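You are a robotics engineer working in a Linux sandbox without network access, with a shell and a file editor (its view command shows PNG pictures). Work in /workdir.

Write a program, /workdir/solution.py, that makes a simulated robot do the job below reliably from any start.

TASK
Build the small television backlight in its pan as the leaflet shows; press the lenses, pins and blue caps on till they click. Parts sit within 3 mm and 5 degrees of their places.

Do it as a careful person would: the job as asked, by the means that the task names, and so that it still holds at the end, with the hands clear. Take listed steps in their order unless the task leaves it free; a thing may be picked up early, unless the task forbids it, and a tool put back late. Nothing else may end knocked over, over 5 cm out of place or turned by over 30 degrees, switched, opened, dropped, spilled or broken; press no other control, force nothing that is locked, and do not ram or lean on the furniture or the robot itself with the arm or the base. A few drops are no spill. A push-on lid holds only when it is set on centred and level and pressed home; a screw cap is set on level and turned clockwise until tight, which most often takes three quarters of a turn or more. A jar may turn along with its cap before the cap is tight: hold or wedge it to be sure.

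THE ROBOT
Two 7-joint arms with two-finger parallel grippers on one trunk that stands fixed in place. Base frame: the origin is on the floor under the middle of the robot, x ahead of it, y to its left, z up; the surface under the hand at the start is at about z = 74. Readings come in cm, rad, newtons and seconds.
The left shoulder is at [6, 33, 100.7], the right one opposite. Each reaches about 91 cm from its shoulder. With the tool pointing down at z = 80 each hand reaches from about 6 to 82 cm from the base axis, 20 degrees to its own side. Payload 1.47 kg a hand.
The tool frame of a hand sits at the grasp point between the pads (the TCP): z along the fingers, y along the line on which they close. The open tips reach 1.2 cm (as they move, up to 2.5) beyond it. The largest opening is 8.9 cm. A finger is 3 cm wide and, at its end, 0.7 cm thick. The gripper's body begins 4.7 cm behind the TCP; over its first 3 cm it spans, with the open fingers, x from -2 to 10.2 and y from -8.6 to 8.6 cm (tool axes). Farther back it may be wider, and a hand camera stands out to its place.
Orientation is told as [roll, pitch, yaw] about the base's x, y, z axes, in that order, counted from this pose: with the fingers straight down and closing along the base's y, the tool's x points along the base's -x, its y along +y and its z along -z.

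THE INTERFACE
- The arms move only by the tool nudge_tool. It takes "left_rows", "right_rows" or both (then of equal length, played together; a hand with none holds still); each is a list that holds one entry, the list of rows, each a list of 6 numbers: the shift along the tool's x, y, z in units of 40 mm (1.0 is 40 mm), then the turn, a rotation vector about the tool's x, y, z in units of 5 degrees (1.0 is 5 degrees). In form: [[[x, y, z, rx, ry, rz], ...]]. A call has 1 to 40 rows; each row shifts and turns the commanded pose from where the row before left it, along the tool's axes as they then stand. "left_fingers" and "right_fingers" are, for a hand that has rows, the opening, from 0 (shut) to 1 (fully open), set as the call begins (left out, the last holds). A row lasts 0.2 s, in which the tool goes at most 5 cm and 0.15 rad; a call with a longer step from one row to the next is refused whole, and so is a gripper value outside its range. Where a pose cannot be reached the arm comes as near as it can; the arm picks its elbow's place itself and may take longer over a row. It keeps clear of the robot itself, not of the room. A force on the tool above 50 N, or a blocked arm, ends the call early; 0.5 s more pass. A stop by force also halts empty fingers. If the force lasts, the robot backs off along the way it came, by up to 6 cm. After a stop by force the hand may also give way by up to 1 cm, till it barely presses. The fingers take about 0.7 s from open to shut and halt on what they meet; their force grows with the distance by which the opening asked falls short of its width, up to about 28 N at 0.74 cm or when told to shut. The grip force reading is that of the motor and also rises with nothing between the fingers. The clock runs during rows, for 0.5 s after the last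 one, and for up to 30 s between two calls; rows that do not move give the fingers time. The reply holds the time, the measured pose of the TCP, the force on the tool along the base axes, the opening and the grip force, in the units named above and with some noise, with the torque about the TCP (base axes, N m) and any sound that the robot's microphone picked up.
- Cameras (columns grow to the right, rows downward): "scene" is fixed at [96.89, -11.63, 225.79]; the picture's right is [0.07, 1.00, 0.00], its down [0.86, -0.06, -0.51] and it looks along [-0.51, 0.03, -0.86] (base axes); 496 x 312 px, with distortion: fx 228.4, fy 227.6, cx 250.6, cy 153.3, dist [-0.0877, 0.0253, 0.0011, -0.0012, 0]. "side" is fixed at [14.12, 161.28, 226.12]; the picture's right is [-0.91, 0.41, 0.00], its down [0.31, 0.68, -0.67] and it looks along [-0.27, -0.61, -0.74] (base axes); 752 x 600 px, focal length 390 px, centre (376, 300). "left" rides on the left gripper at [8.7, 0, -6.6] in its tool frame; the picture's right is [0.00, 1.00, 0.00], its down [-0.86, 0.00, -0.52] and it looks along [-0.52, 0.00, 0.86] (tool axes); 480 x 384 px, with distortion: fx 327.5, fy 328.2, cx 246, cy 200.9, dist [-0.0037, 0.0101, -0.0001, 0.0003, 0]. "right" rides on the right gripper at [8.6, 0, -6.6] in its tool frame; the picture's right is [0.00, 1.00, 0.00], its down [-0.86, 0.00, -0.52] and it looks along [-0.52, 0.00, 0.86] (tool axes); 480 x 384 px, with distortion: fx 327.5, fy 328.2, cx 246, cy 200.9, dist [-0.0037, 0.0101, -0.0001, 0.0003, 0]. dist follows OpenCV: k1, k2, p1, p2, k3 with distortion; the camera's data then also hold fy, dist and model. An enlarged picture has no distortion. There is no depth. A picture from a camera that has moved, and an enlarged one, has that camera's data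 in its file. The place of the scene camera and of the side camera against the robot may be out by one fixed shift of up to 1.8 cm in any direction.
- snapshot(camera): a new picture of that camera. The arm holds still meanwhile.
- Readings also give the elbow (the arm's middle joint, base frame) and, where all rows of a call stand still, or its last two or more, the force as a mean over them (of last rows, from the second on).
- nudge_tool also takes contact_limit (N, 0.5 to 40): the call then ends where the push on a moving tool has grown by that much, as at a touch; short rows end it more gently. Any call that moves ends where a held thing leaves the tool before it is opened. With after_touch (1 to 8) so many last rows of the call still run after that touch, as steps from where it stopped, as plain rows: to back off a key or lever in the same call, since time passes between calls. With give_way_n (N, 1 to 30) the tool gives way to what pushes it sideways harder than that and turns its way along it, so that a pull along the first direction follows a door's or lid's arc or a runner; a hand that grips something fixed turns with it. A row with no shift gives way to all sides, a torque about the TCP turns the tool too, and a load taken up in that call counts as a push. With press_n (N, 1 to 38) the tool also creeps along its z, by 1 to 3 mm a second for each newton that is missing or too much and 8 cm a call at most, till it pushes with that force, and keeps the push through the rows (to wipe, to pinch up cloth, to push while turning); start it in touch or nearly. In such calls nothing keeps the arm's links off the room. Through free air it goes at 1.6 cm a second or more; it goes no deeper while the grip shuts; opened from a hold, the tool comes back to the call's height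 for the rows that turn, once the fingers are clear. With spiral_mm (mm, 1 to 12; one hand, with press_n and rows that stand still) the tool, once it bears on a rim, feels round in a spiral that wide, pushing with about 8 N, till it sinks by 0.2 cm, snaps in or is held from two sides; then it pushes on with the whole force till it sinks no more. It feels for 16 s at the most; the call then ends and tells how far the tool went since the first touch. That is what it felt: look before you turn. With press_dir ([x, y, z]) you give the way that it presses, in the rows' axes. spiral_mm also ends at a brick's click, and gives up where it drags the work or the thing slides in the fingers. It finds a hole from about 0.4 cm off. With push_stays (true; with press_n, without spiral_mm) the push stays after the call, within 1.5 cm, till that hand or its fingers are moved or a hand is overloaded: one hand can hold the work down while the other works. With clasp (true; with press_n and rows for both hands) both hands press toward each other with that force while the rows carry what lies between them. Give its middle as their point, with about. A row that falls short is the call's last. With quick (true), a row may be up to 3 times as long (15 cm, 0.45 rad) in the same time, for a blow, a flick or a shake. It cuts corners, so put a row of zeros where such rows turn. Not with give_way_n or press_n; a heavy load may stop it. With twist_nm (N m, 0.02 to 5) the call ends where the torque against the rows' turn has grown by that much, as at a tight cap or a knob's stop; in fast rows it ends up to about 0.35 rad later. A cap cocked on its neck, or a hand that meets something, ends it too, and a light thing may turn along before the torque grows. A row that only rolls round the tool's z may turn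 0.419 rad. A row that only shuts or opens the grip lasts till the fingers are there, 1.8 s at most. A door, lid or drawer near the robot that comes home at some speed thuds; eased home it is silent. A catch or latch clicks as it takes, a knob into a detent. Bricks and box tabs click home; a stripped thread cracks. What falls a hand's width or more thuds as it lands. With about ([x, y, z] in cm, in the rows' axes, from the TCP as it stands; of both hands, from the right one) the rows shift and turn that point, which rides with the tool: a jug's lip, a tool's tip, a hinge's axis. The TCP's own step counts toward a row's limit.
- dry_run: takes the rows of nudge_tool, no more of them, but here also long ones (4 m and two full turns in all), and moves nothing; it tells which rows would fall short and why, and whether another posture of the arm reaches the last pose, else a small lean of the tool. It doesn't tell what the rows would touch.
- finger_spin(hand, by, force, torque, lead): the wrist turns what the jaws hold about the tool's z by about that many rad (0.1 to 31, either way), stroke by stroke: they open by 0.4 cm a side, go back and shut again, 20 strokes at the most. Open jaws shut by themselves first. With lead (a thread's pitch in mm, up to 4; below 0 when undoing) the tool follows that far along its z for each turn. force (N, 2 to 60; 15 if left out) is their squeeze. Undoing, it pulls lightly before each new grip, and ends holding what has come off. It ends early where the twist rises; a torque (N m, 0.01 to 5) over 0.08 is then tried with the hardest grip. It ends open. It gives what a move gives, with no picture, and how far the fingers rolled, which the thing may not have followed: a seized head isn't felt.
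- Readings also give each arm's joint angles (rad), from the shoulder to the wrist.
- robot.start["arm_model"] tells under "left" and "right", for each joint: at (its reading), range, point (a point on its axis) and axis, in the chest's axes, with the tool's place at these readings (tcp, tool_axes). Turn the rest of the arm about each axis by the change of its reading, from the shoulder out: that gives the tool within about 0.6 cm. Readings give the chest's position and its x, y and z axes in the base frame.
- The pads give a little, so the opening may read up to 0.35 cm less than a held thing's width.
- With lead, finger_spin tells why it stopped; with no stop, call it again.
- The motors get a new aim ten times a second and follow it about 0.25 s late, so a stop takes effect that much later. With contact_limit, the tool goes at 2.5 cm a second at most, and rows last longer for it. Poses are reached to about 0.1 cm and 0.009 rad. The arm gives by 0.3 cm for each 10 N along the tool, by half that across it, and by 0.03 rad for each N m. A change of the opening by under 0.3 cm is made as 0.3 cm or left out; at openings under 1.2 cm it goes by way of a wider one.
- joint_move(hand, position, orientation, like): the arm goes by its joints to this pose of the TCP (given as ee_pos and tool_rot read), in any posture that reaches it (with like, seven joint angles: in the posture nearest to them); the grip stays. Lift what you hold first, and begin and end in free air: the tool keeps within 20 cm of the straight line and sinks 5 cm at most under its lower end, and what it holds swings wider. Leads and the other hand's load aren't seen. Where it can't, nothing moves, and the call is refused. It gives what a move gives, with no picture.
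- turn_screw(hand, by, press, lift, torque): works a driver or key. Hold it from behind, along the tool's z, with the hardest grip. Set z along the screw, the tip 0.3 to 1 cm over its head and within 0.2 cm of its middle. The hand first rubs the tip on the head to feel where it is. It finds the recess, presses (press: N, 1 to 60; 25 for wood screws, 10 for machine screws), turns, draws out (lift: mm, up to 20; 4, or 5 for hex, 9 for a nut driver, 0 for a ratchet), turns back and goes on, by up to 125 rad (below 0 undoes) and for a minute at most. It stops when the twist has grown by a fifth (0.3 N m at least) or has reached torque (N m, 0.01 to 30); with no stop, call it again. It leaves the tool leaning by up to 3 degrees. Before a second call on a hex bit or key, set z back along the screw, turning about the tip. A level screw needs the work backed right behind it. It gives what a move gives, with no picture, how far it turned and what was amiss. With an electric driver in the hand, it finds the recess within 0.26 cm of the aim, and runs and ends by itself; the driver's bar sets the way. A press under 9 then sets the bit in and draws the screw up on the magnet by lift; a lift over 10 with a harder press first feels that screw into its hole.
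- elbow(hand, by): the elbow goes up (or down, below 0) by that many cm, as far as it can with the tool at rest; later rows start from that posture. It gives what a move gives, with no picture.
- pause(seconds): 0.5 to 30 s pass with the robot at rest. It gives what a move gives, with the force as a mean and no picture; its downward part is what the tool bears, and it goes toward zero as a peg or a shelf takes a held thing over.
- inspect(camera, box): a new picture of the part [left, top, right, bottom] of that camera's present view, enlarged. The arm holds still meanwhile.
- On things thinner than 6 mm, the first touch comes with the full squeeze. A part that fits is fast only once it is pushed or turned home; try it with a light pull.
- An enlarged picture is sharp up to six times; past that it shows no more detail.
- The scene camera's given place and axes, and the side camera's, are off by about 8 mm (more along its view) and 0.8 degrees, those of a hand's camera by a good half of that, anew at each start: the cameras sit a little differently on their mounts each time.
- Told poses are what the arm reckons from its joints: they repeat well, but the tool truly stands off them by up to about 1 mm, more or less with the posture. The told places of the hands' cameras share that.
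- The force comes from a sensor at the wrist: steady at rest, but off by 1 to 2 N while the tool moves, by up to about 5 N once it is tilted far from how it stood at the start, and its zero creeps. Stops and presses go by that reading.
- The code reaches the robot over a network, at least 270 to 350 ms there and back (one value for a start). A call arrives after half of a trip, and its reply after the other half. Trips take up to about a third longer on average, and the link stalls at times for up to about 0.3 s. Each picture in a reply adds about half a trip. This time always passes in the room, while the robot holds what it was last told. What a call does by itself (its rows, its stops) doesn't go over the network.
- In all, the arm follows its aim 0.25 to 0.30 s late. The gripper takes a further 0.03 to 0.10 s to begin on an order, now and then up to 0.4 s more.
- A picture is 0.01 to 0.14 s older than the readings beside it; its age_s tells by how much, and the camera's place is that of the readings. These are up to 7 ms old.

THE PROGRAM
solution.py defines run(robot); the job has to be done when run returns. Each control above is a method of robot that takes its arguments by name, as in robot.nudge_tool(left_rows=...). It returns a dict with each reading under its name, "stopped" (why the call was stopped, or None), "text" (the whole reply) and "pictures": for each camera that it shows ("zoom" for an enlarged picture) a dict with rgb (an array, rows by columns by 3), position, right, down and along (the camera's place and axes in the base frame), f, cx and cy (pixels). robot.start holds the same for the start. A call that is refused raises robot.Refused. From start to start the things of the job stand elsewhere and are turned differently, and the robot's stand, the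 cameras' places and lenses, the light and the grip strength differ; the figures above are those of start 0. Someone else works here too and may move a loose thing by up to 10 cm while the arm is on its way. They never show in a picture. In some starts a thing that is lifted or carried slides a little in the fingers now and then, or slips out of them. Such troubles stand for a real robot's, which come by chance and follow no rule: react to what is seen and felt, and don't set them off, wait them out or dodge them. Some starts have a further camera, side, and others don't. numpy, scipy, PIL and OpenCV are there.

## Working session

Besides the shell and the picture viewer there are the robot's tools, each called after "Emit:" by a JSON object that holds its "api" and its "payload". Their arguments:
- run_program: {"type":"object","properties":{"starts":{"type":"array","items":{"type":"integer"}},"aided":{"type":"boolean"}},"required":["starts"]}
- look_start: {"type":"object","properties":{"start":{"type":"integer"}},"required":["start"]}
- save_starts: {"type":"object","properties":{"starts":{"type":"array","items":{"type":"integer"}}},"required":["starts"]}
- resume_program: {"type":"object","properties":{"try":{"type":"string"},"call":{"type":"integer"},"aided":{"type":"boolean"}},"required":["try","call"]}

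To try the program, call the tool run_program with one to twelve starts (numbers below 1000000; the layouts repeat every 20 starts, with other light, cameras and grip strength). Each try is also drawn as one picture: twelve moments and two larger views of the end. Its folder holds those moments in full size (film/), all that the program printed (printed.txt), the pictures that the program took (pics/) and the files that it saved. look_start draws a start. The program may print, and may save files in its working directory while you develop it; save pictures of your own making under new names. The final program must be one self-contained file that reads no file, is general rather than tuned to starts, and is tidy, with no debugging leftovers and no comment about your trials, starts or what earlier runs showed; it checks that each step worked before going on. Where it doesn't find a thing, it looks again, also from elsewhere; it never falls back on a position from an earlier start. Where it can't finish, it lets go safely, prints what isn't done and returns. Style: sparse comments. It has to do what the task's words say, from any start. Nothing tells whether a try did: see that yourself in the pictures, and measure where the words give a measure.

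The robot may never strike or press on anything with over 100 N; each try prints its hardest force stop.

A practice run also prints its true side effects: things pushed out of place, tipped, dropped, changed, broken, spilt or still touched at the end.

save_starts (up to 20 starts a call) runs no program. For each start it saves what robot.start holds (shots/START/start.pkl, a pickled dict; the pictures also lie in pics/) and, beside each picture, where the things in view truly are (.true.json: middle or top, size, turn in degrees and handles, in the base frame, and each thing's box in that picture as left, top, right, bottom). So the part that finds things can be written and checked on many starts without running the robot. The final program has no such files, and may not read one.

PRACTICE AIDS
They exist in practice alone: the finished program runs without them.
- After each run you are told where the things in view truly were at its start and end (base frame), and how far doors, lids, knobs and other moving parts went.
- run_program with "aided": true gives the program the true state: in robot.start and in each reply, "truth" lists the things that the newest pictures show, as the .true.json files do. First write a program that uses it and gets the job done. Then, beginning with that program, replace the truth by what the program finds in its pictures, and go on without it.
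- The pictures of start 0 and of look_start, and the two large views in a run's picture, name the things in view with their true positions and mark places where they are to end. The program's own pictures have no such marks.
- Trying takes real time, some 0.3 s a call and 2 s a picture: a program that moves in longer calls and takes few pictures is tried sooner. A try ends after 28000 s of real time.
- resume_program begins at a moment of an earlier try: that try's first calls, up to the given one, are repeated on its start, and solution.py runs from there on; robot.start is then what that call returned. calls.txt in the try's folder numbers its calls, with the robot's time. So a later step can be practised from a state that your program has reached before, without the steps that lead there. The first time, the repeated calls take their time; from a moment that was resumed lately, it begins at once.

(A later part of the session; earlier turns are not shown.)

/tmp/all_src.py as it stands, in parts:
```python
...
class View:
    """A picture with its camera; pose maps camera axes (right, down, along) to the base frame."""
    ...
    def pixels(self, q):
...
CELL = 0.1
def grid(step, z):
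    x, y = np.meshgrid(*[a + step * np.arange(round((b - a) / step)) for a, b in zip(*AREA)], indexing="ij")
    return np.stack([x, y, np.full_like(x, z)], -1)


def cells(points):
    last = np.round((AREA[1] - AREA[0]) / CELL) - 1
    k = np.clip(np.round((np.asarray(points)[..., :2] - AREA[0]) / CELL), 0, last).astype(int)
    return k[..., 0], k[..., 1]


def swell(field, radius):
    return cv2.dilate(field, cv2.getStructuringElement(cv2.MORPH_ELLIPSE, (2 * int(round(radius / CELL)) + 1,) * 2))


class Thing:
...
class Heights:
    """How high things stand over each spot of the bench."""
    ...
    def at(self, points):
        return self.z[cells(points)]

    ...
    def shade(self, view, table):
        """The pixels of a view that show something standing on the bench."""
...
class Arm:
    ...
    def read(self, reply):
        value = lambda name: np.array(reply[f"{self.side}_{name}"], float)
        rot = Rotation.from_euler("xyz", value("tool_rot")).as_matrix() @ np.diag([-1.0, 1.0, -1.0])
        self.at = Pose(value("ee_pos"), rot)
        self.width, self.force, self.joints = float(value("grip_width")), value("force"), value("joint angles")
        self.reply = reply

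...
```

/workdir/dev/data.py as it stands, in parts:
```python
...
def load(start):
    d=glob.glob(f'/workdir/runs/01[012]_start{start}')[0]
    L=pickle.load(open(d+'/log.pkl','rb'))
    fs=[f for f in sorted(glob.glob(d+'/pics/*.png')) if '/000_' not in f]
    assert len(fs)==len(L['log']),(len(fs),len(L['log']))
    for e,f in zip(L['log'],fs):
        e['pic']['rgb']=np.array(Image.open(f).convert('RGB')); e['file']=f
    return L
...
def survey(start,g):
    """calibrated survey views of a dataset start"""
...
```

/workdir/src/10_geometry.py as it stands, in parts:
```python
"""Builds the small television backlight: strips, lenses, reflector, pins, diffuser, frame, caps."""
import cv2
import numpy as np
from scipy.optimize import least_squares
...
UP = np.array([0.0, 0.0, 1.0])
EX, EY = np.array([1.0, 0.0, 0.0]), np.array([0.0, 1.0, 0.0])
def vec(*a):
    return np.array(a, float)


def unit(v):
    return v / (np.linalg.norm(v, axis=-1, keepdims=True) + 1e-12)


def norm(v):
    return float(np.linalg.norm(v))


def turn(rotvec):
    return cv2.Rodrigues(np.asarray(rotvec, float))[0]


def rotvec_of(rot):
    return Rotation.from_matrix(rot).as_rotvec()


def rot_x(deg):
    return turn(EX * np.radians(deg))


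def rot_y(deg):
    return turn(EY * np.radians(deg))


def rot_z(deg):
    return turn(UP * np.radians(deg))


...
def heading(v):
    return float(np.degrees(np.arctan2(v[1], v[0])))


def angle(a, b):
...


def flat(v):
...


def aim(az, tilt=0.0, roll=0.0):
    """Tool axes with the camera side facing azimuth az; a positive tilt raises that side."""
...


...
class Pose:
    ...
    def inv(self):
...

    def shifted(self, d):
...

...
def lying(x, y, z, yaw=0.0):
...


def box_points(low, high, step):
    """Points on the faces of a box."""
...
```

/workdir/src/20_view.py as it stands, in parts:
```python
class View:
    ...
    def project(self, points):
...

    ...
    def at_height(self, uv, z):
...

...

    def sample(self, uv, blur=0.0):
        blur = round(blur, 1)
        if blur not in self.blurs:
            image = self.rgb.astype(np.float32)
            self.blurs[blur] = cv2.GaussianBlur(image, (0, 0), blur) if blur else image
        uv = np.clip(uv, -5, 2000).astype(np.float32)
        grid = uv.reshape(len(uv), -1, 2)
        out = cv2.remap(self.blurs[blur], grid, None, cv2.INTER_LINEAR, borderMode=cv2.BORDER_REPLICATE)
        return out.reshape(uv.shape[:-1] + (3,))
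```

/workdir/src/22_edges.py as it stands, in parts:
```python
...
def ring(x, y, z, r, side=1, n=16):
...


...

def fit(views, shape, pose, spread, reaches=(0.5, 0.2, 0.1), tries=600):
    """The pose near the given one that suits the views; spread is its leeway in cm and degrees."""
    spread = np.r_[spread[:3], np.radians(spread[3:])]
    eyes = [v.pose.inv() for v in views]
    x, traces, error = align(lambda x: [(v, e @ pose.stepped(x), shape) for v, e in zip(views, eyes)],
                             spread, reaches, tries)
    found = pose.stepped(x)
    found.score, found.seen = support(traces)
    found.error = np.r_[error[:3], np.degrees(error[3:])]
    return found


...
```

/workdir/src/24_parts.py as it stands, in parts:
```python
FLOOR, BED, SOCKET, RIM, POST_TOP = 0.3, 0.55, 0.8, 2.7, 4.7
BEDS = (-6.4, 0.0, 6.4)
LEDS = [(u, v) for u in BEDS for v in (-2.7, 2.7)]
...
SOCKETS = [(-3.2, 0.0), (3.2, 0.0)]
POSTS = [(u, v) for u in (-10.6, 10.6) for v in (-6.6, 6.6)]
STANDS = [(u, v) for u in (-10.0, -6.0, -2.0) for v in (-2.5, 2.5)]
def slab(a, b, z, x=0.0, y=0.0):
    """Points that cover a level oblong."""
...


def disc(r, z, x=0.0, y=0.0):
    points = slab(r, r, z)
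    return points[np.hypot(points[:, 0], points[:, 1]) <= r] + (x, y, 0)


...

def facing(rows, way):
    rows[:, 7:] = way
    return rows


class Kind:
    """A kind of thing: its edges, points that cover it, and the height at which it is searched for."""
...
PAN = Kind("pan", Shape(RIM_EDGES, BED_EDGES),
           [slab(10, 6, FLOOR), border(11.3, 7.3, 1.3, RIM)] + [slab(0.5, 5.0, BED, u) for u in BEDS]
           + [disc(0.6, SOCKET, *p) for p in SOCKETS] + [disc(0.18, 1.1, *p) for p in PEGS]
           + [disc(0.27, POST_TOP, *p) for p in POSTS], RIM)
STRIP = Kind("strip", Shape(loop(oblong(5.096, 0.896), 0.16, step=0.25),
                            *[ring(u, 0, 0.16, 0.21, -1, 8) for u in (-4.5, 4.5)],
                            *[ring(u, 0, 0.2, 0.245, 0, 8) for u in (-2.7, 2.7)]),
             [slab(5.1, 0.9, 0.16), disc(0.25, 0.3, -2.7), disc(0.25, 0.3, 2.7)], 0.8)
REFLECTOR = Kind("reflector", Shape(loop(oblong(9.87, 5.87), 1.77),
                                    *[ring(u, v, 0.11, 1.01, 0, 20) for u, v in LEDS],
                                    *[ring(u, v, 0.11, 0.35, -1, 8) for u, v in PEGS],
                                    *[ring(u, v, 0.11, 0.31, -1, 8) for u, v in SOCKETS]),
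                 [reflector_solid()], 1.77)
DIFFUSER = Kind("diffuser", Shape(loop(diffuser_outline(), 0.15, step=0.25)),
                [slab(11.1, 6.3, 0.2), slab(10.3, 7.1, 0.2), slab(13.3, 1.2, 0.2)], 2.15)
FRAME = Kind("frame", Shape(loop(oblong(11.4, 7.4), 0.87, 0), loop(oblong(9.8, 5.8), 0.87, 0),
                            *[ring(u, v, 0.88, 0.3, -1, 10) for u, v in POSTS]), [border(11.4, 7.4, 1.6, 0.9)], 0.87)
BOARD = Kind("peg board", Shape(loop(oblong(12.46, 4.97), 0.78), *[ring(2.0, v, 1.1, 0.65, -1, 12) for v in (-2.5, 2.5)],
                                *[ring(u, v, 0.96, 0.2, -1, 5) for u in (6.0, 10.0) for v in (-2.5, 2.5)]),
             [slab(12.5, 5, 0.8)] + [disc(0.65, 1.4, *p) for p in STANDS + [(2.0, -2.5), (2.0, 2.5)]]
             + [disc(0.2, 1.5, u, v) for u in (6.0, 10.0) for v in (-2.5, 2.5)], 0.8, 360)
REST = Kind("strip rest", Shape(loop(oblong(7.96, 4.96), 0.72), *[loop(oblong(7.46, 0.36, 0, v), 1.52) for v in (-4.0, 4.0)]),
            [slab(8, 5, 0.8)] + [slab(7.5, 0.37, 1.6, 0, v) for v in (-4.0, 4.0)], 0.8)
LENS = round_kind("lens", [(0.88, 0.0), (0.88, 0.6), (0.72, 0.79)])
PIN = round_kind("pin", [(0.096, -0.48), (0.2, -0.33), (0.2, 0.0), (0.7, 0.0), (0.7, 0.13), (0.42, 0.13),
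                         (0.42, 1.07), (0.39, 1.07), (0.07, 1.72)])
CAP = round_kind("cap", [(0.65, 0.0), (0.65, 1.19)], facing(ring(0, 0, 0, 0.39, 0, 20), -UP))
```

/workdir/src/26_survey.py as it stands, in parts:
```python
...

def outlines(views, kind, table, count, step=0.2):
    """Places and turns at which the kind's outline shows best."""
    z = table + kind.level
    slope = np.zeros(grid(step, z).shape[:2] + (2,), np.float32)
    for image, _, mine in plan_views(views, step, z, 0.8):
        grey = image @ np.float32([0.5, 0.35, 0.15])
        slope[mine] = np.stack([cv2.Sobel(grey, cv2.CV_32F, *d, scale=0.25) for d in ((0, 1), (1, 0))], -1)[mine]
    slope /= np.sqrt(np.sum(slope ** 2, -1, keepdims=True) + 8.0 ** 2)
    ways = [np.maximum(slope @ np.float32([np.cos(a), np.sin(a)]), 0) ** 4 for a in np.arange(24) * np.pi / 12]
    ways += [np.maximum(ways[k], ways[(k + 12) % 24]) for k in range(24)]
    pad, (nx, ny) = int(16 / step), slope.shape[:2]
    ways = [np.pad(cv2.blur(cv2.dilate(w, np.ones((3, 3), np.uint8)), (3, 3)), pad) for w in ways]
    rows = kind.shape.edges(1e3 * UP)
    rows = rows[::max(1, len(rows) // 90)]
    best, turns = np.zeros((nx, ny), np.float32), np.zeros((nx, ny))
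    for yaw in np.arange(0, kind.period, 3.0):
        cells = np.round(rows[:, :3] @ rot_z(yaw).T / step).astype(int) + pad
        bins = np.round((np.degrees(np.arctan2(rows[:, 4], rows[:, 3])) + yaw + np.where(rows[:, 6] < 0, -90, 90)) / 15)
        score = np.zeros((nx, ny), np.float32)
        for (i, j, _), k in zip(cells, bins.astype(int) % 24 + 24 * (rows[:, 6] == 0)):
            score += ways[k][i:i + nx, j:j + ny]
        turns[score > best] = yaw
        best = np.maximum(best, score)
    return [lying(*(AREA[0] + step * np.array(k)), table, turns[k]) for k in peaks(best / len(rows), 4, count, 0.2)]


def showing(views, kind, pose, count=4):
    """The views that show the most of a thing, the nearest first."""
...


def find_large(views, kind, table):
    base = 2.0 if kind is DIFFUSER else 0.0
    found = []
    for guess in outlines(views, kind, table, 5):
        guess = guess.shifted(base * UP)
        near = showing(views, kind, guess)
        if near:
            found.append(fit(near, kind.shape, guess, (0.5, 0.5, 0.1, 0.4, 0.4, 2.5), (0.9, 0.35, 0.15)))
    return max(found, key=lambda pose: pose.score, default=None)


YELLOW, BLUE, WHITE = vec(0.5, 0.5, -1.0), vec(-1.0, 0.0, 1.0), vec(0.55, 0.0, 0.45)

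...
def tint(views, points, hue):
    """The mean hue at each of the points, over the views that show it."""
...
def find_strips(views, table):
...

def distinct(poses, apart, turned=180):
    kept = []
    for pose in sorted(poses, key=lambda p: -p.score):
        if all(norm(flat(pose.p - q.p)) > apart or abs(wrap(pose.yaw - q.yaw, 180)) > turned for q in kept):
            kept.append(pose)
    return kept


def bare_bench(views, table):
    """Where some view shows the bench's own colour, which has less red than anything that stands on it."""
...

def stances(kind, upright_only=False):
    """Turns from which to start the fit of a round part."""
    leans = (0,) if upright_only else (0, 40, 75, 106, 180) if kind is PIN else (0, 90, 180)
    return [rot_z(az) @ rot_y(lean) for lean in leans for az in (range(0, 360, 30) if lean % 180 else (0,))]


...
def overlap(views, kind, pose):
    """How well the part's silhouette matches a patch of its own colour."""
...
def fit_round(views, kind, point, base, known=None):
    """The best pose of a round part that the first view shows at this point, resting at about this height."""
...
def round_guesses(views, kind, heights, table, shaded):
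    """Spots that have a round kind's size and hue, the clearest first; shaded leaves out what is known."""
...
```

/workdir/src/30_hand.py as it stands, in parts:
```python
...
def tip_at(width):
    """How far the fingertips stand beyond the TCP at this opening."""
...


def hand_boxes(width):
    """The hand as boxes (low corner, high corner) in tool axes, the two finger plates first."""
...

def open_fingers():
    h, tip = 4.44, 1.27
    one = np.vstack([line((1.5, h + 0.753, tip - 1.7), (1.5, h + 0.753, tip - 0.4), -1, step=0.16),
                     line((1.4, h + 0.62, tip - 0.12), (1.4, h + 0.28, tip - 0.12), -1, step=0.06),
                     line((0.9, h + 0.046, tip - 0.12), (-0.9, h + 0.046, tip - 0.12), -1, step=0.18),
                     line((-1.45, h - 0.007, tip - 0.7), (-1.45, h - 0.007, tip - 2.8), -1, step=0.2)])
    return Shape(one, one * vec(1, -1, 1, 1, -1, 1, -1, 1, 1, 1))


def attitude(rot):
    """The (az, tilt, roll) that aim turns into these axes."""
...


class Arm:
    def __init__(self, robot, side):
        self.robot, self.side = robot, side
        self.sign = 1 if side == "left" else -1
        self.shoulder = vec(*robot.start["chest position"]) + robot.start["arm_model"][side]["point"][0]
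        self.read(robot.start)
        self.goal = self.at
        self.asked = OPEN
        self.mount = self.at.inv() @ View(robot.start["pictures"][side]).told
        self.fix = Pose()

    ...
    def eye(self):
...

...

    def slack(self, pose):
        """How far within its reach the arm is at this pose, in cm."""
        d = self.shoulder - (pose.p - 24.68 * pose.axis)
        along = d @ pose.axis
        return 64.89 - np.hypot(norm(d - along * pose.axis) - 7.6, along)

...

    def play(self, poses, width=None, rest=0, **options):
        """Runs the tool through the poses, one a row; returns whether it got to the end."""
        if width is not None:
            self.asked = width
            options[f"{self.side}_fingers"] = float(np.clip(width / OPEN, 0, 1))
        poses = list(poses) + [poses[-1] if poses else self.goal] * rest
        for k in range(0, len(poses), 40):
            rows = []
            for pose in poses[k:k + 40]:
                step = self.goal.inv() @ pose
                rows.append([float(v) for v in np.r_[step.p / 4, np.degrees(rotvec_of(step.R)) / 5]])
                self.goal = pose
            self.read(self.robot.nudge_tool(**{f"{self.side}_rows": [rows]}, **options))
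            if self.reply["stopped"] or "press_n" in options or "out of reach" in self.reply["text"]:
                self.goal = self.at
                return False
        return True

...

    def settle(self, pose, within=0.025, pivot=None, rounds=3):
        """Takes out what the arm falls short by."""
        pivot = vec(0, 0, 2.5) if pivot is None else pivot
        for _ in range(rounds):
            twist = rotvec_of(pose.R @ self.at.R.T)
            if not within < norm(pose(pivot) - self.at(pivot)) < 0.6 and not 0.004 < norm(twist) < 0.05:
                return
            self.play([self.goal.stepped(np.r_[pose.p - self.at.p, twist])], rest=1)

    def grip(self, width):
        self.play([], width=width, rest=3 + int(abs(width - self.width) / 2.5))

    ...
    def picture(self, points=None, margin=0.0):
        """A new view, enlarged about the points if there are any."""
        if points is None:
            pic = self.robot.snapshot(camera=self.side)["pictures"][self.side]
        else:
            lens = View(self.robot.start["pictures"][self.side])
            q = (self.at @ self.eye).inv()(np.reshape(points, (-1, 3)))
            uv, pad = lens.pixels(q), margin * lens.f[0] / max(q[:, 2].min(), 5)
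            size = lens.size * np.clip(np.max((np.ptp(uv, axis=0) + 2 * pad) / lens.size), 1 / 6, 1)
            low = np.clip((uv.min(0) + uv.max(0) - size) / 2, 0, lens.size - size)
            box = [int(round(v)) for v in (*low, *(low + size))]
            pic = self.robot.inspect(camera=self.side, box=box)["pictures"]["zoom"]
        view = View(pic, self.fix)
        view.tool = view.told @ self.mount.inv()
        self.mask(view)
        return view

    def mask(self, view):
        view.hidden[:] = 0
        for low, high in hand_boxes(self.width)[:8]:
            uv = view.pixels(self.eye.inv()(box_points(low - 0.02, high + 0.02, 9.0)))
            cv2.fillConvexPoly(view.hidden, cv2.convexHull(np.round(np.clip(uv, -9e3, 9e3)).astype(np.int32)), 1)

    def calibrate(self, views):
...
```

```bash
cd /workdir; python3 - <<'E'
s=open('src/22_edges.py').read()
s=s.replace('''def fit(views, shape, pose, spread, reaches=(0.5, 0.2, 0.1), tries=600):
    """The pose near the given one that suits the views; spread is its leeway in cm and degrees."""
    spread = np.r_[spread[:3], np.radians(spread[3:])]
    eyes = [v.pose.inv() for v in views]
''','''def fit(views, shape, pose, spread, reaches=(0.5, 0.2, 0.1), tries=600, axes=Pose()):
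    """The pose, told in these axes, near the given one that suits the views; spread is its leeway in cm and degrees."""
    spread = np.r_[spread[:3], np.radians(spread[3:])]
    eyes = [v.pose.inv() @ axes for v in views]
''')
open('src/22_edges.py','w').write(s)

s=open('src/20_view.py').read()
s=s.replace('''    def sample(self, uv, blur=0.0):''','''    def cover(self, points):
        """Leaves out what lies behind the hull of these points."""
        uv = np.round(np.clip(self.project(points), -9e3, 9e3)).astype(np.int32)
        cv2.fillConvexPoly(self.hidden, cv2.convexHull(uv), 1)

    def sample(self, uv, blur=0.0):''')
open('src/20_view.py','w').write(s)

s=open('src/24_parts.py').read()
s=s.replace("def facing(rows, way):","def seen_from(rows, way):").replace("facing(ring(0, 0, 0, 0.39","seen_from(ring(0, 0, 0, 0.39")
open('src/24_parts.py','w').write(s)

s=open('src/26_survey.py').read()
s=s.replace('''def outlines(views, kind, table, count, step=0.2):
    """Places and turns at which the kind's outline shows best."""''','''def outlines(views, kind, table, count, step=0.2):
    """Places and turns at which the kind's outline shows best."""''')
a=s.index('def find_large'); b=s.index('YELLOW, BLUE')
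s=s[:a]+'''def find_large(views, kind, table, taken=()):
    """The best fit of a large kind, away from the places that others have taken."""
    found = []
    for guess in [g for g in outlines(views, kind, table, 16) if all(norm(flat(g.p - p)) > 6 for p in taken)][:6]:
        for base in (2.0, 0.0) if kind is DIFFUSER else (0.0,):
            near = showing(views, kind, guess.shifted(base * UP))
            if near:
                p = near[0].at_height(near[0].project(guess.p + kind.level * UP), table + kind.level - (kind is DIFFUSER) * (2 - base))
                found.append(fit(near, kind.shape, Pose(flat(p) + (table + base) * UP, guess.R),
                                 (0.5, 0.5, 0.1, 0.4, 0.4, 2.5), (0.9, 0.35, 0.15)))
    return sorted([pose for pose in found if pose.score > 0.5 and pose.seen > 0.4], key=lambda pose: -pose.score)[:1]


'''+s[b:]
s=s.replace('''def stances(kind, upright_only=False):
    """Turns from which to start the fit of a round part."""
    leans = (0,) if upright_only else (0, 40, 75, 106, 180) if kind is PIN else (0, 90, 180)
''','''def stances(kind):
    """Turns from which to start the fit of a round part."""
    leans = (0, 40, 75, 106, 180) if kind is PIN else (0, 90, 180)
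''')
open('src/26_survey.py','w').write(s)
E
cat > src/28_bench.py <<'E'
COUNTS = {PAN: 1, BOARD: 1, REST: 1, DIFFUSER: 1, FRAME: 1, REFLECTOR: 1, STRIP: 3, LENS: 6, PIN: 2, CAP: 4}


class Bench:
    """What is known of the work top and of the things on it."""

    def __init__(self, table):
        self.table = table
        self.things, self.ruled_out = [], []
        self.bare = np.zeros(grid(CELL, 0).shape[:2], np.uint8)
        self.trodden = self.bare.copy()
        self.level = np.full(self.bare.shape, table, np.float32)
        self.ground = self.level

    def all(self, kind):
        return [t for t in self.things if t.kind is kind]

    def loose(self, kind):
        return [t for t in self.all(kind) if t.seat is None]

    def missing(self, kind):
        return COUNTS[kind] - len(self.all(kind))

    @property
    def pan(self):
        return self.all(PAN)[0]

    def move_pan(self, pose):
        self.pan.pose = pose
        for thing in self.things:
            if thing.seat is not None:
                thing.pose = pose @ thing.seat

    def heights(self, *without):
        return Heights(self.ground, [t for t in self.things if t not in without])

    def chart(self, views):
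        """Takes whatever is neither bare bench nor a known thing, and lies behind the front edge, as an obstacle."""
        self.bare |= bare_bench(views, self.table)
        self.trodden |= swell((Heights(self.level, self.things).z > self.table).astype(np.uint8), 1.2)
        known = self.bare | self.trodden
        strange = (1 - known) & np.maximum.accumulate(known, axis=0)
        strange = swell(1 - swell(1 - strange, 1.3), 1.3)
        depth = cv2.distanceTransform(strange, cv2.DIST_L2, 3) * CELL
        self.ground = self.level + strange * np.minimum(1.5 + 2.5 * depth, 12.0)

    def add(self, kind, poses):
        for pose in sorted(poses, key=lambda p: -p.score):
            thing = Thing(kind, pose)
            others = [t.middle for t in self.things if t.kind is kind or t.kind.round and kind.round]
            others += [p for k, p in self.ruled_out if k is kind]
            if self.missing(kind) > 0 and all(norm(flat(thing.middle - p)) > 0.9 for p in others):
                self.things.append(thing)
                if kind is DIFFUSER and pose.p[2] > self.table + 1 and not self.all(BLOCK):
                    self.things.append(Thing(BLOCK, pose))

    def find(self, views, kind, thorough=False):
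        """Adds the things of a kind that the views show; thorough also looks on and under other things."""
        if self.missing(kind) <= 0:
            return
        if kind.round:
            if kind is LENS and self.all(BOARD):
                self.add(kind, find_on_stands(views, self.all(BOARD)[0].pose))
            for shaded in (True, False)[:1 + thorough]:
                if self.missing(kind) > 0:
                    self.add(kind, self.find_round(views, kind, shaded))
        elif kind is STRIP:
            self.add(kind, find_strips(views, self.table))
            if self.missing(kind) > 0:
                self.add(kind, find_covered_strips(views, self.table, self.heights()))
        else:
            taken = [t.pose.p for t in self.things if COUNTS.get(t.kind) == 1 and not (thorough and t.kind is PAN)]
            self.add(kind, find_large(views, kind, self.table, [] if thorough else taken))

    def find_round(self, views, kind, shaded):
        heights, found = Heights(self.level, self.things), []
        placed = [t.middle for t in self.things if t.kind.round and (t.kind is kind or t.kind is not LENS or t.seat is None)]
        guesses = [g for g in round_guesses(views, kind, heights, self.table, shaded)
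                   if np.mean((self.bare | self.trodden)[cells(g(ring(0, 0, 0, 1.8)[:, :3]))]) > 0.75
                   and all(norm(flat(g.p - p)) > 0.9 for p in placed)]
        for guess in guesses[:10 if shaded else 30]:
            near = [guess.view] + [v for v in showing(views, kind, guess, 3) if v is not guess.view][:2]
            pose = fit_round(near, kind, guess.p, guess.p[2] - 0.6)
            if pose.score > 0.55:
                found.append(pose)
        return found
E
python3 - <<'E'
s=open('/workdir/src/26_survey.py').read()
s=s.replace('''def distinct(poses''','''def find_covered_strips(views, table, heights):
    """Strips of which only a part shows between other things."""
    open_views = [copy.copy(view) for view in views]
    for view in open_views:
        view.hidden = view.hidden | heights.shade(view, table)
    found = []
    for guess in outlines(views, STRIP, table, 60):
        near = showing(open_views, STRIP, guess, 3)
        if near and np.mean(heights.at(guess(STRIP.solid)) > table + 0.05) < 0.75:
            pose = fit(near, STRIP.shape, guess, (0.5, 0.5, 0.05, 1, 1, 3), (0.9, 0.35, 0.15))
            middle, sides = [tint(near, pose([(u, v, 0.16) for u in np.arange(-5, 5, 0.3) for v in across]), WHITE)
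                             for across in ((-0.55, 0.55), (-1.3, 1.3))]
            if pose.score > 0.55 and np.sum(middle - sides > 0.25) > max(12, 0.8 * np.sum(np.isfinite(middle - sides))):
                found.append(pose)
    return distinct(found, 2.0)


def distinct(poses''')
s+='''

def find_on_stands(views, board):
    """The lenses that sit on their stands on the peg board."""
    found = []
    for u, v in STANDS + [(2.0, -2.5), (2.0, 2.5)]:
        guess = Pose(board((u, v, 1.4)))
        near = showing(views, LENS, guess, 3)
        pose = fit(near, LENS.shape, guess, (0.2, 0.2, 0.05, 0, 0, 0), (0.35, 0.15)) if near else None
        if pose and overlap(near, LENS, pose) > 0.5:
            found.append(pose)
    return found
'''
open('/workdir/src/26_survey.py','w').write(s)
s=open('/workdir/src/24_parts.py').read()
s=s.replace('FRAME = Kind("frame"','BLOCK = Kind("block under the diffuser", DIFFUSER.shape, [slab(9.5, 5.5, 0.0)])\nFRAME = Kind("frame"')
open('/workdir/src/24_parts.py','w').write(s)
s=open('/workdir/src/10_geometry.py').read()
s=s.replace("import cv2\n","import copy\nimport functools\n\nimport cv2\n")
open('/workdir/src/10_geometry.py','w').write(s)
E
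cat > dev/t_bench.py <<'E'
from shapefit import *
import time,sys
g=globals()
for s in map(int,sys.argv[1:]):
    V,T=survey(s,g); V=[v for v in V if v.tag=='survey']; t0=time.time()
    B=Bench(74.04); tm=[]
    for k in COUNTS:
        t0=time.time()
        if k is LENS: B.chart(V)
        B.find(V,k); tm.append(round(time.time()-t0,1))
    B.chart(V)
    print(s,tm,'missing',{k.name:B.missing(k) for k in COUNTS if B.missing(k)},[round(float(t.pose.score),2) for t in B.all(STRIP)],[round(float(t.pose.p[2]),2) for t in B.all(LENS)[:2]],flush=True)
    pickle.dump(([(t.kind.name,t.pose.p,t.pose.R) for t in B.things],B.ground,B.bare,B.trodden),open(f'/tmp/bench{s}.pkl','wb'))
E
(python3 dev/t_bench.py $(seq 20 29) > /tmp/a.txt 2>&1 &  python3 dev/t_bench.py $(seq 30 39) > /tmp/b.txt 2>&1; wait); cat /tmp/a.txt /tmp/b.txt
```

```text
20 [2.9, 1.6, 1.7, 2.1, 1.8, 2.0, 2.6, 0.6, 4.0, 1.2] missing {} [0.98, 0.83, 0.33] [75.41, 75.35]
21 [3.7, 1.8, 1.7, 2.3, 1.4, 1.8, 2.9, 0.7, 4.7, 1.4] missing {} [0.98, 0.79, 0.77] [75.39, 75.4]
22 [1.7, 1.8, 1.4, 1.8, 1.6, 1.0, 2.3, 0.6, 3.0, 0.7] missing {'pin': 1, 'cap': 1} [0.94, 0.93, 0.92] [75.37, 75.34]
23 [1.8, 1.5, 2.0, 3.0, 1.9, 1.3, 4.8, 0.6, 5.5, 1.6] missing {} [0.96, 0.95, 0.96] [75.32, 75.35]
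24 [2.8, 2.2, 1.5, 1.4, 1.5, 1.6, 2.0, 0.6, 4.0, 1.5] missing {} [0.96, 0.8, 0.67] [75.36, 75.34]
25 [2.9, 1.6, 1.4, 2.1, 1.4, 1.4, 3.0, 0.5, 5.4, 1.3] missing {} [0.96, 0.95, 0.69] [75.35, 75.35]
26 [1.4, 1.2, 1.7, 1.4, 1.2, 1.2, 2.6, 0.6, 3.3, 1.7] missing {} [0.98, 0.97, 0.95] [75.34, 75.37]
27 [1.8, 1.2, 1.1, 1.2, 1.2, 0.9, 2.1, 0.5, 3.8, 1.0] missing {'cap': 1} [0.96, 0.95, 0.85] [75.49, 75.49]
28 [2.3, 1.9, 1.5, 1.5, 2.1, 1.1, 2.5, 0.5, 2.2, 1.1] missing {} [0.92, 0.87, 0.79] [75.38, 75.34]
29 [2.0, 1.5, 1.6, 1.8, 1.8, 1.1, 3.4, 0.6, 4.5, 0.8] missing {'pin': 1} [0.97, 0.97, 0.9] [75.32, 75.32]
30 [2.7, 1.6, 1.7, 2.2, 1.6, 1.9, 2.4, 0.7, 3.5, 1.4] missing {'cap': 1} [0.97, 0.97, 0.92] [75.36, 75.36]
31 [2.2, 1.3, 1.5, 2.0, 1.7, 1.5, 4.2, 0.6, 1.6, 1.5] missing {} [0.91, 0.8, 0.65] [75.25, 75.35]
32 [2.1, 1.7, 1.6, 1.8, 1.3, 1.2, 4.2, 0.8, 3.3, 1.4] missing {} [0.96, 0.95, 0.94] [75.27, 75.26]
33 [2.3, 2.3, 2.1, 1.6, 2.3, 1.8, 2.9, 0.6, 5.2, 1.2] missing {'cap': 1} [0.97, 0.94, 0.93] [75.48, 75.43]
34 [2.2, 1.6, 2.2, 1.7, 1.6, 1.7, 3.3, 0.8, 2.6, 1.1] missing {} [0.95, 0.95, 0.94] [75.45, 75.32]
35 [2.1, 1.3, 1.2, 1.2, 1.7, 1.3, 2.9, 0.6, 1.7, 1.5] missing {} [0.96, 0.95, 0.95] [75.39, 75.38]
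36 [1.8, 1.7, 1.4, 1.2, 1.3, 2.2, 3.3, 0.6, 3.5, 1.4] missing {} [0.97, 0.86, 0.54] [75.39, 75.3]
37 [1.9, 1.3, 1.2, 1.6, 1.5, 1.6, 2.4, 0.6, 3.9, 1.3] missing {} [0.92, 0.89, 0.5] [75.37, 75.32]
38 [1.8, 1.2, 1.9, 1.1, 1.5, 2.0, 2.7, 0.6, 4.9, 1.3] missing {'pin': 2} [0.96, 0.8, 0.68] [75.3, 75.25]
39 [2.9, 1.4, 1.4, 2.4, 1.3, 2.0, 2.5, 0.5, 1.2, 1.5] missing {'pin': 1, 'cap': 1} [0.96, 0.96, 0.82] [75.53, 75.46]
```

```bash
cd /workdir; python3 - <<'E'
s=open('src/28_bench.py').read()
s=s.replace('''        guesses = [g for g in round_guesses(views, kind, heights, self.table, shaded)
                   if np.mean((self.bare | self.trodden)[cells(g(ring(0, 0, 0, 1.8)[:, :3]))]) > 0.75
                   and all(norm(flat(g.p - p)) > 0.9 for p in placed)]
''','''        known, strange = self.bare | self.trodden, self.ground > self.level
        guesses = []
        for guess in round_guesses(views, kind, heights, self.table, shaded):
            about = cells(guess(ring(0, 0, 0, 1.6)[:, :3]))
            if known[about].mean() > 0.4 and strange[about].mean() < 0.2 and all(norm(flat(guess.p - p)) > 0.9 for p in placed):
                guesses.append(guess)
''')
open('src/28_bench.py','w').write(s)

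s=open('src/30_hand.py').read()
s=s.replace('''def open_fingers():''','''@functools.lru_cache(None)
def hand_points(shut, wide):
    """Points on the hand while it closes from wide to shut: those near the fingertips, and the others."""
    boxes = hand_boxes(wide)
    tip = (tip_at(shut) + tip_at(wide)) / 2
    near = np.vstack([box_points(vec(-1.5, shut / 2 + 0.13, tip - 2.5), vec(1.5, wide / 2 + 0.76, tip), 0.22),
                      box_points(boxes[2][0] + (0, 0.76, 1.4), boxes[2][1], 0.3)])
    return np.vstack([near, near * vec(1, -1, 1)]), np.vstack([box_points(a, b, 1.1) for a, b in boxes[4:]])


def open_fingers():''')
a=s.index('    def slack(self'); b=s.index('    def play(self')
s=s[:a]+'''    def posture(self, p, rot):
        """For many tool poses, with the elbow up: the reach to spare, the wrist's place, its bend and its twist."""
        z, dot = rot[:, :, 2], lambda a, b: np.sum(a * b, axis=1, keepdims=True)
        hub = p - 24.68 * z
        fore = unit(hub - self.shoulder)
        for k in range(3):
            ahead = unit(fore - dot(fore, z) * z)
            d = hub - 7.6 * ahead - self.shoulder
            span = np.sqrt(dot(d, d))
            slack = 64.89 - span[:, 0] if k == 0 else slack
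            along = np.clip((span ** 2 + 29.76 ** 2 - 35.12 ** 2) / (2 * span), -29.76, 29.76)
            fore = unit(d - along * d / span - np.sqrt(29.76 ** 2 - along ** 2) * unit(UP - d * d[:, 2:] / span ** 2))
        bend = np.degrees(np.arccos(np.clip(dot(fore, z)[:, 0], -1, 1)))
        twist = np.degrees(np.arctan2(dot(ahead, rot[:, :, 1]), dot(ahead, rot[:, :, 0]))[:, 0])
        return slack, self.shoulder + d, bend, twist

    def strain(self, p, rot):
        """How awkward each of these tool poses is; infinite where the arm can't take it."""
        slack, _, bend, twist = self.posture(p, rot)
        cost = (twist / 110) ** 4 + 0.4 * np.maximum(4 - slack, 0) + 0.08 * np.maximum(22 - bend, 0)
        return np.where((slack > 0.8) & (np.abs(twist) < 145), cost, np.inf)

    def clearance(self, heights, tool, shut, wide):
        """By how much the hand stands clear above everything at this pose."""
        near, far = hand_points(round(shut, 1), round(wide, 1))
        gap = heights.gap(tool(near))
        if gap < -2.5:
            return gap
        wrist = self.posture(tool.p[None], tool.R[None])[1] + disc(5.0, -5.5)[::151]
        return min(gap, heights.gap(tool(far), True) - 0.3, heights.gap(wrist, True) - 1.0)

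'''+s[b:]
s=s.replace('''        self.mount = self.at.inv() @ View(robot.start["pictures"][side]).told
''','''        self.lens = View(robot.start["pictures"][side])
        self.mount = self.at.inv() @ self.lens.told
''').replace('''            lens = View(self.robot.start["pictures"][self.side])
''','''            lens = self.lens
''').replace('''            uv = view.pixels(self.eye.inv()(box_points(low - 0.02, high + 0.02, 9.0)))
            cv2.fillConvexPoly(view.hidden, cv2.convexHull(np.round(np.clip(uv, -9e3, 9e3)).astype(np.int32)), 1)
''','''            view.cover((view.pose @ self.eye.inv())(box_points(low - 0.02, high + 0.02, 9.0)))
''')
a=s.index('    def settle(self'); b=s.index('    def grip(self')
s=s[:a]+'''    def settle(self, pose, point):
        """Takes out what the arm falls short of the pose by, as felt at this point of the tool."""
        for gain in (1.0, 0.7, 0.5):
            miss, twist = pose(point) - self.at(point), rotvec_of(pose.R @ self.at.R.T)
            if norm(miss) > 1.0 or norm(flat(miss)) < 0.04 and abs(miss[2]) < 0.1 and norm(twist) < 0.004:
                break
            rot = turn(gain * twist) @ self.goal.R
            self.play([Pose(self.goal(point) + gain * miss - rot @ point, rot)])

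    def lower(self, depth, step, limit):
        """Goes straight down till the depth or a touch; returns whether it touched."""
        rows = np.linspace(0, depth, max(1, int(np.ceil(depth / step))) + 1)[1:]
        return not self.play([self.goal.shifted(-d * UP) for d in rows], contact_limit=limit)

    def press(self, force, rows, **options):
        """Pushes straight down."""
        self.play([], rest=rows, press_n=force, press_dir=[float(v) for v in -UP @ self.goal.R], **options)

'''+s[b:]
open('src/30_hand.py','w').write(s)
s=open('src/24_parts.py').read()
s=s.replace("def disc(r, z, x=0.0, y=0.0):","@functools.lru_cache(None)\ndef disc(r, z, x=0.0, y=0.0):")
open('src/24_parts.py','w').write(s)
E
cat > src/34_grasps.py <<'E'
class Grasp:
    """A way to hold a thing: the tool's pose in the thing's axes, the opening on it and the opening before."""

    def __init__(self, cost, pose, width, spare=0.7, give=0.0, use="fit"):
        self.cost, self.pose, self.width, self.wide, self.give, self.use = cost, pose, width, width + spare, give, use


def pinch(rot, grip, avoid, margin=0.1):
    """The tool pose with these axes, and a width's tip reach less, whose pads best cover grip and keep off avoid."""
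    middle = grip.mean(0)
    grip, avoid = (grip - middle) @ rot, (avoid - middle) @ rot
    x = np.arange(-3.0, 3.0, 0.04)[:, None]
    tip = np.where(np.abs(avoid[:, 0] - x) < 1.5 + margin, avoid[:, 2] - margin, 9.0).min(1)
    tip = np.minimum(tip, grip[:, 2].max() + 0.7)
    depth = np.minimum(1.5 - np.abs(grip[:, 0] - x), tip[:, None] - grip[:, 2])
    cover = np.clip(depth, -0.05, 0.4).mean(1)
    k = np.argmax(cover - 0.002 * np.abs(x[:, 0]))
    return Pose(middle + rot @ vec(x[k, 0], 0, tip[k]), rot), cover[k]


def behind_tips(pose, width):
    return pose.shifted(-tip_at(width) * pose.axis)


def by_corner(point, rot, tilt, width):
    """The tool pose that has the lowest corner of the fingertips at the point."""
    return Pose(point - rot @ vec(-1.5 * np.sign(tilt), 0, tip_at(width)), rot)


def strip_grasps():
    for end, tilt, skew, roll, u in itertools.product((0, 180), (25, 15, 35, 45, 54, -15, -28), (0, -13, 13, -26, 26),
                                                      (0, -13, 13, -26, 26), np.arange(-4.5, 4.6, 1.0)):
        point = rot_z(end) @ vec(u, 0, -0.2 - 0.9 * np.sin(np.radians(abs(roll))))
        cost = abs(tilt - 25) / 20 + abs(skew) / 6 + abs(roll) / 5 + ((u + 0.7) / 2.5) ** 2
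        width = 1.8 / np.cos(np.radians(skew)) + 1.5 * np.sin(np.radians(abs(skew)))
        for spare in (0.9, 0.45):
            yield Grasp(cost + 0.6 / spare, by_corner(point, aim(end + skew, tilt, roll), tilt, 1.8), 1.8,
                        width - 1.8 + spare, 0.33, "shift" if roll else "fit")


def frame_grasps():
    places = [(u, -6.6, 0) for u in (0, -2.5, 2.5, -5, 5, -7, 7)] + [(10.6, v, 90) for v in (0, -2.5, 2.5)]
    for half, (u, v, way), end, tilt, roll in itertools.product((0, 180), places, (0, 180), (0, 15, 30, 42), (0, -12, 12)):
        cost = tilt / 25 + abs(roll) / 3 + (np.hypot(u, v) - 6.6) / 3
        pose = by_corner(vec(u, v, 0.2), aim(way + end, tilt, roll), tilt, 1.6)
        yield Grasp(cost, lying(0, 0, 0, half) @ pose, 1.6, 1.2, 0.1)


def diffuser_grasps():
    tab = np.array([(u, 0, 0.1) for u in np.arange(11.7, 13.3, 0.2)])
    avoid = np.array([(11.5, 0, z) for z in np.arange(-2, 0.3, 0.1)] + [(u, 0, -1.2) for u in np.arange(8, 18, 0.1)])
    for half, end, tilt, roll in itertools.product((0, 180), (0, 180), (0, 15, 30, 42), (0, -10, 10, -20, 20)):
        pose = pinch(aim(end, tilt, roll), tab, avoid)[0]
        yield Grasp(tilt / 25 + abs(roll) / 3 + end / 180, lying(0, 0, 0, half) @ behind_tips(pose, 2.4), 2.4, 1.2)
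    for half, end, tilt, skew in itertools.product((0, 180), (0, 180), (30, 45), (-30, -15, 15, 30)):
        pose = by_corner(vec(12.6, 0, -0.5), aim(end + skew, tilt), tilt, 2.4)
        yield Grasp(abs(skew) / 5, lying(0, 0, 0, half) @ pose, 2.4, 1.6, use="shift")


def reflector_grasps():
    places = [(u, -5.85, 0) for u in (0, -2, 2, -4, 4, -6, 6)] + [(9.85, v, 90) for v in (0, -2, 2)]
    for half, (u, v, way), end, tilt in itertools.product((0, 180), places, (0, 180), (0, 15, 30, 42)):
        wall = Pose((u, v, 1.78), rot_z(way) @ rot_x(26))
        pose = wall @ by_corner(vec(0, 0, -0.7 - tilt / 60), aim(end, tilt), tilt, 0.5)
        yield Grasp(tilt / 12 + (np.hypot(u, v) - 5.85) / 3, lying(0, 0, 0, half) @ pose, 0.1, 1.3)


# For each round kind: the stretches (from, to, radius) by which it can be gripped, the best first, and the
# height that the pads must stay above when it goes in.
WAISTS = {LENS: ([(0.1, 0.58, 0.88)], 0.02), CAP: ([(0.15, 1.15, 0.65)], 0.15),
          PIN: ([(0.4, 1.05, 0.42), (0.02, 0.11, 0.7), (-0.35, -0.1, 0.2)], 0.13)}
# The leans at which it rests, each with the leans from which it settles there.
RESTS = {LENS: [(0, 0, 35), (90, 75, 105), (180, 140, 180)], CAP: [(0, 0, 33), (90, 60, 122), (180, 147, 180)],
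         PIN: [(38.5, 32, 46), (106, 62, 150), (180, 151, 180)]}
STROKE = 66


def ground_line(kind, rot, down):
    """Points along the plane on which the turned part would stand if this way were down."""
    reach = np.max(kind.solid[::7] @ rot.T @ down)
    return reach * down + np.outer(np.arange(-5, 5, 0.05), np.cross(EY, down))


@functools.lru_cache(None)
def round_pinch(kind, lean, tilt, skew, waist, use):
    """A tool pose in the axes of a part that leans toward the camera's side, and how well the pads cover it."""
    low, high, radius = WAISTS[kind][0][waist]
    rot, tool = rot_z(skew) @ rot_y(lean), aim(0, tilt)
    points = kind.solid[np.hypot(kind.solid[:, 0], kind.solid[:, 1]) > radius + 0.1] @ rot.T
    avoid = [points[np.abs(points[:, 1]) > radius - 0.05], ground_line(kind, rot, -UP)]
    if use == "fit":
        avoid.append(rot @ (WAISTS[kind][1] * UP) + np.outer(np.arange(-5, 5, 0.05), rot[:, 0]))
    elif use == "turn":
        avoid.append(ground_line(kind, rot, rot_y(STROKE - tilt) @ -UP))
    pose, cover = pinch(tool, np.outer(np.linspace(low, high, 7), rot[:, 2]), np.vstack(avoid))
    return Pose(rot=rot.T) @ behind_tips(pose, 2 * radius), cover


def round_grasps(kind, pose):
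    lean = round(angle(pose.axis, UP))
    level = min(lean, 180 - lean) < 12
    lean = 180 * (lean > 90) if level else lean
    turns = [(az, 1) for az in range(0, 360, 12)] if level else [(heading(pose.axis), 1), (heading(pose.axis), -1)]
    for (az, side), tilt, skew, waist in itertools.product(turns, (25, 15, 35, 45, 54, 7, 0, -7), (0,) if level else (0, -15, 15, -30, 30),
                                                           range(len(WAISTS[kind][0]))):
        stance = rot_z(az) @ rot_y(lean) @ rot_z(90 - 90 * side)
        use, cost = "shift", abs(tilt - 25) / 25
        if waist == 0 and not skew and -8 <= tilt + side * lean <= 50:
            use, cost = "fit", abs(tilt - 25) / 40 + abs(tilt + side * lean - 25) / 25
        elif side > 0 and abs(skew) < 20 and (waist == 0 or lean > 150):
            ends = [rest for rest, _, high in RESTS[kind] if lean - (STROKE - tilt) <= high and rest < lean - 25]
            use, cost = ("turn", abs(tilt) / 25) if ends else (use, cost)
        tool, cover = round_pinch(kind, side * lean, tilt, skew, waist, use)
        if cover > 0.08:
            width = 2 * WAISTS[kind][0][waist][2]
            for spare, roll in ((1.0, 0), (0.5, 0)) + (((1.0, -14), (1.0, 14)) if use == "shift" else ()):
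                rolled = tool @ Pose((0, 0, 2.5), rot_x(roll)) @ Pose((0, 0, -2.5))
                yield Grasp(cost + 6 * (0.4 - cover) + abs(skew) / 8 + abs(roll) / 5 + waist + 0.7 / spare,
                            Pose(rot=pose.R.T @ stance) @ rolled, width, spare + abs(skew) / 25, 0.2, use)


@functools.lru_cache(None)
def fixed_grasps(kind):
    return list({STRIP: strip_grasps, FRAME: frame_grasps, DIFFUSER: diffuser_grasps, REFLECTOR: reflector_grasps}[kind]())


def stack(poses):
    return np.array([p.p for p in poses]), np.array([p.R for p in poses])


# For each kind: its seats in the pan, how far above its seat it first meets anything, how far above it may
# be let go, and how far the fingers open to let go.
SEATS = {STRIP: ([lying(u, 0, BED, 90) for u in BEDS], 0.6, 0.1, 0.8),
         LENS: ([lying(u, v, BED + 0.16) for u, v in LEDS], 0.2, 0.1, 0.8),
         REFLECTOR: ([lying(0, 0, BED + 0.16)], 1.9, 1.8, 0.9),
         PIN: ([lying(u, v, SOCKET + 0.01) for u, v in SOCKETS], 0.55, 0.1, 0.8),
         DIFFUSER: ([lying(0, 0, RIM)], POST_TOP - RIM, 0.1, 0.8),
         FRAME: ([lying(0, 0, RIM + 0.2)], POST_TOP - RIM - 0.2, 0.2, 0.8),
         CAP: ([lying(u, v, RIM + 1.1) for u, v in POSTS], POST_TOP - RIM - 1.1, 0.1, 0.8)}


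def plan_seat(arm, heights, pan, kind, hold, width, seats):
    """The easiest (cost, seat, turn about it) for a part that sits at hold in the tool's axes, or None."""
    turns = range(0, 360, 12) if kind.round else (0, 180)
    options = [(seat, yaw) for seat in seats for yaw in turns]
    back = hold.inv()
    p, rot = stack([pan @ seat @ lying(0, 0, 0, yaw) for seat, yaw in options])
    p, rot = p + rot @ back.p, rot @ back.R
    costs = arm.strain(p, rot) + np.where((rot[:, 2, 2] < -0.55) & (rot[:, 2, 0] > -0.5), 0, np.inf)
    for k in np.argsort(costs)[:40]:
        if np.isfinite(costs[k]):
            gap = arm.clearance(heights, Pose(p[k], rot[k]), width, width + SEATS[kind][3])
            if gap > -SEATS[kind][2]:
                return costs[k] - 2 * min(gap, 0), *options[k]
    return None


def plan_pick(arms, bench, thing, seats, present=None):
    """The easiest (cost, arm, grasp) for the thing, or None; present is an (arm, grasp) to keep near to."""
    kind, heights = thing.kind, bench.heights(thing)
    grasps = list(round_grasps(kind, thing.pose)) if kind.round else fixed_grasps(kind)
    if not grasps:
        return None
    p, rot = stack([g.pose for g in grasps])
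    p, rot = thing.pose(p), thing.pose.R @ rot
    detour = {"fit": 0.0, "turn": 8.0, "shift": 16.0}
    own = np.array([g.cost + detour[g.use] for g in grasps])
    own[(rot[:, 2, 2] > -0.55) | (rot[:, 2, 0] < -0.4)] = np.inf
    unlike = lambda tool: np.linalg.norm(p - tool.p, axis=1) + 3 * np.linalg.norm(rot - tool.R, axis=(1, 2))
    for tool in thing.missed:
        own += 5 * np.exp(-unlike(tool) / 2.5)
    best, onward = None, {}
    for arm in arms:
        costs = own + arm.strain(p, rot)
        if present:
            costs += 0.3 * np.minimum(unlike(present[1]), 4) if arm is present[0] else 1.5
        for k in np.argsort(costs)[:2500]:
            if costs[k] >= (best[0] if best else np.inf):
                break
            grasp, tool = grasps[k], Pose(p[k], rot[k])
            gap = arm.clearance(heights, tool, grasp.width, grasp.wide)
            if gap < -grasp.give:
                continue
            cost = costs[k] - 6 * min(gap, 0)
            if grasp.use == "fit":
                key = (arm.side, *np.round(rot[k, 2], 2)) if kind.round else (arm.side, *np.round(grasp.pose.p, 2))
                if key not in onward:
                    onward[key] = plan_seat(arm, heights, bench.pan.pose, kind, grasp.pose.inv(), grasp.width, seats)
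                cost += onward[key][0] if onward[key] else detour["shift"]
            if not best or cost < best[0]:
                best = cost, arm, grasp
    return best
E
sed -i 's/^import functools$/import functools\nimport itertools/' src/10_geometry.py
cat > dev/t_plan.py <<'E'
from shapefit import *
import time,sys
g=globals()
class R: pass
def mkarms(s):
    r=R(); r.start=pickle.load(open(f'/workdir/shots/{s%20}/start.pkl','rb')); return [Arm(r,'left'),Arm(r,'right')]
def mkbench(s):
    th,gr,bare,tr=pickle.load(open(f'/tmp/bench{s}.pkl','rb')); K={k.name:k for k in list(COUNTS)+[BLOCK]}
    B=Bench(74.04); B.things=[Thing(K[n],Pose(p,R_)) for n,p,R_ in th]; B.ground,B.bare,B.trodden=gr,bare,tr; return B
if __name__=='__main__':
  for s in map(int,sys.argv[1:]):
    A=mkarms(s); B=mkbench(s); t0=time.time(); print('==',s,end='')
    for kind in (STRIP,LENS,REFLECTOR,PIN,DIFFUSER,FRAME,CAP):
        seats=list(SEATS[kind][0]); out=''
        for t in sorted(B.loose(kind),key=lambda t:-t.pose.p[2]):
            P=plan_pick(A,B,t,seats)
            seat=seats[0]
            if P:
                c,arm,gr=P; at=attitude((t.pose@gr.pose).R)
                S=plan_seat(arm,B.heights(t),B.pan.pose,kind,gr.pose.inv(),gr.width,seats) if gr.use=='fit' else None
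                if S: seat=S[1]
                if c>(5 if kind is not PIN else 11.5): out+=f' [{arm.side[0]} {c:.1f} {gr.use}{"" if S or gr.use!="fit" else "!"} @{t.pose.p[0]:.0f},{t.pose.p[1]:.0f} lean{angle(t.pose.axis,UP):.0f} az{at[0]:.0f} t{at[1]:.0f} r{at[2]:.0f}]'
            else: out+=f' [NONE @{t.pose.p[0]:.0f},{t.pose.p[1]:.0f} lean{angle(t.pose.axis,UP):.0f} h{heading(t.pose.axis):.0f}]'
            seats.remove(seat); t.seat=seat; t.pose=B.pan.pose@seat
        if out: print('\n   ',kind.name,out,end='')
    print('  ',round(time.time()-t0,1),flush=True)
E
(python3 dev/t_bench.py $(seq 20 29) > /tmp/a.txt 2>&1 &  python3 dev/t_bench.py $(seq 30 39) > /tmp/b.txt 2>&1; wait); cat /tmp/a.txt /tmp/b.txt | grep -v 'missing {}' | cut -c1-3,54-100;  python3 dev/t_plan.py 20 21
```

```text
22  missing {'pin': 1, 'cap': 1} [0.94, 0.93, 0.92
27  missing {'cap': 1} [0.96, 0.95, 0.85] [75.49, 
29  missing {'pin': 1} [0.97, 0.97, 0.9] [75.32, 7
30  missing {'cap': 1} [0.97, 0.97, 0.92] [75.36, 
33  missing {'cap': 1} [0.97, 0.94, 0.93] [75.48, 
38  missing {'pin': 1} [0.96, 0.8, 0.68] [75.3, 75
39  missing {'cap': 1} [0.96, 0.96, 0.82] [75.53, 
== 20
    strip  [r 16.4 fit @47,-43 lean25 az-54 t-13 r21]
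    pin  [r 18.1 shift @77,-1 lean105 az6 t25 r0] [r 17.8 shift @69,-2 lean109 az49 t25 r0]   2.6
== 21
    pin  [l 12.6 turn @60,-1 lean108 az-172 t-0 r0]   2.2
```

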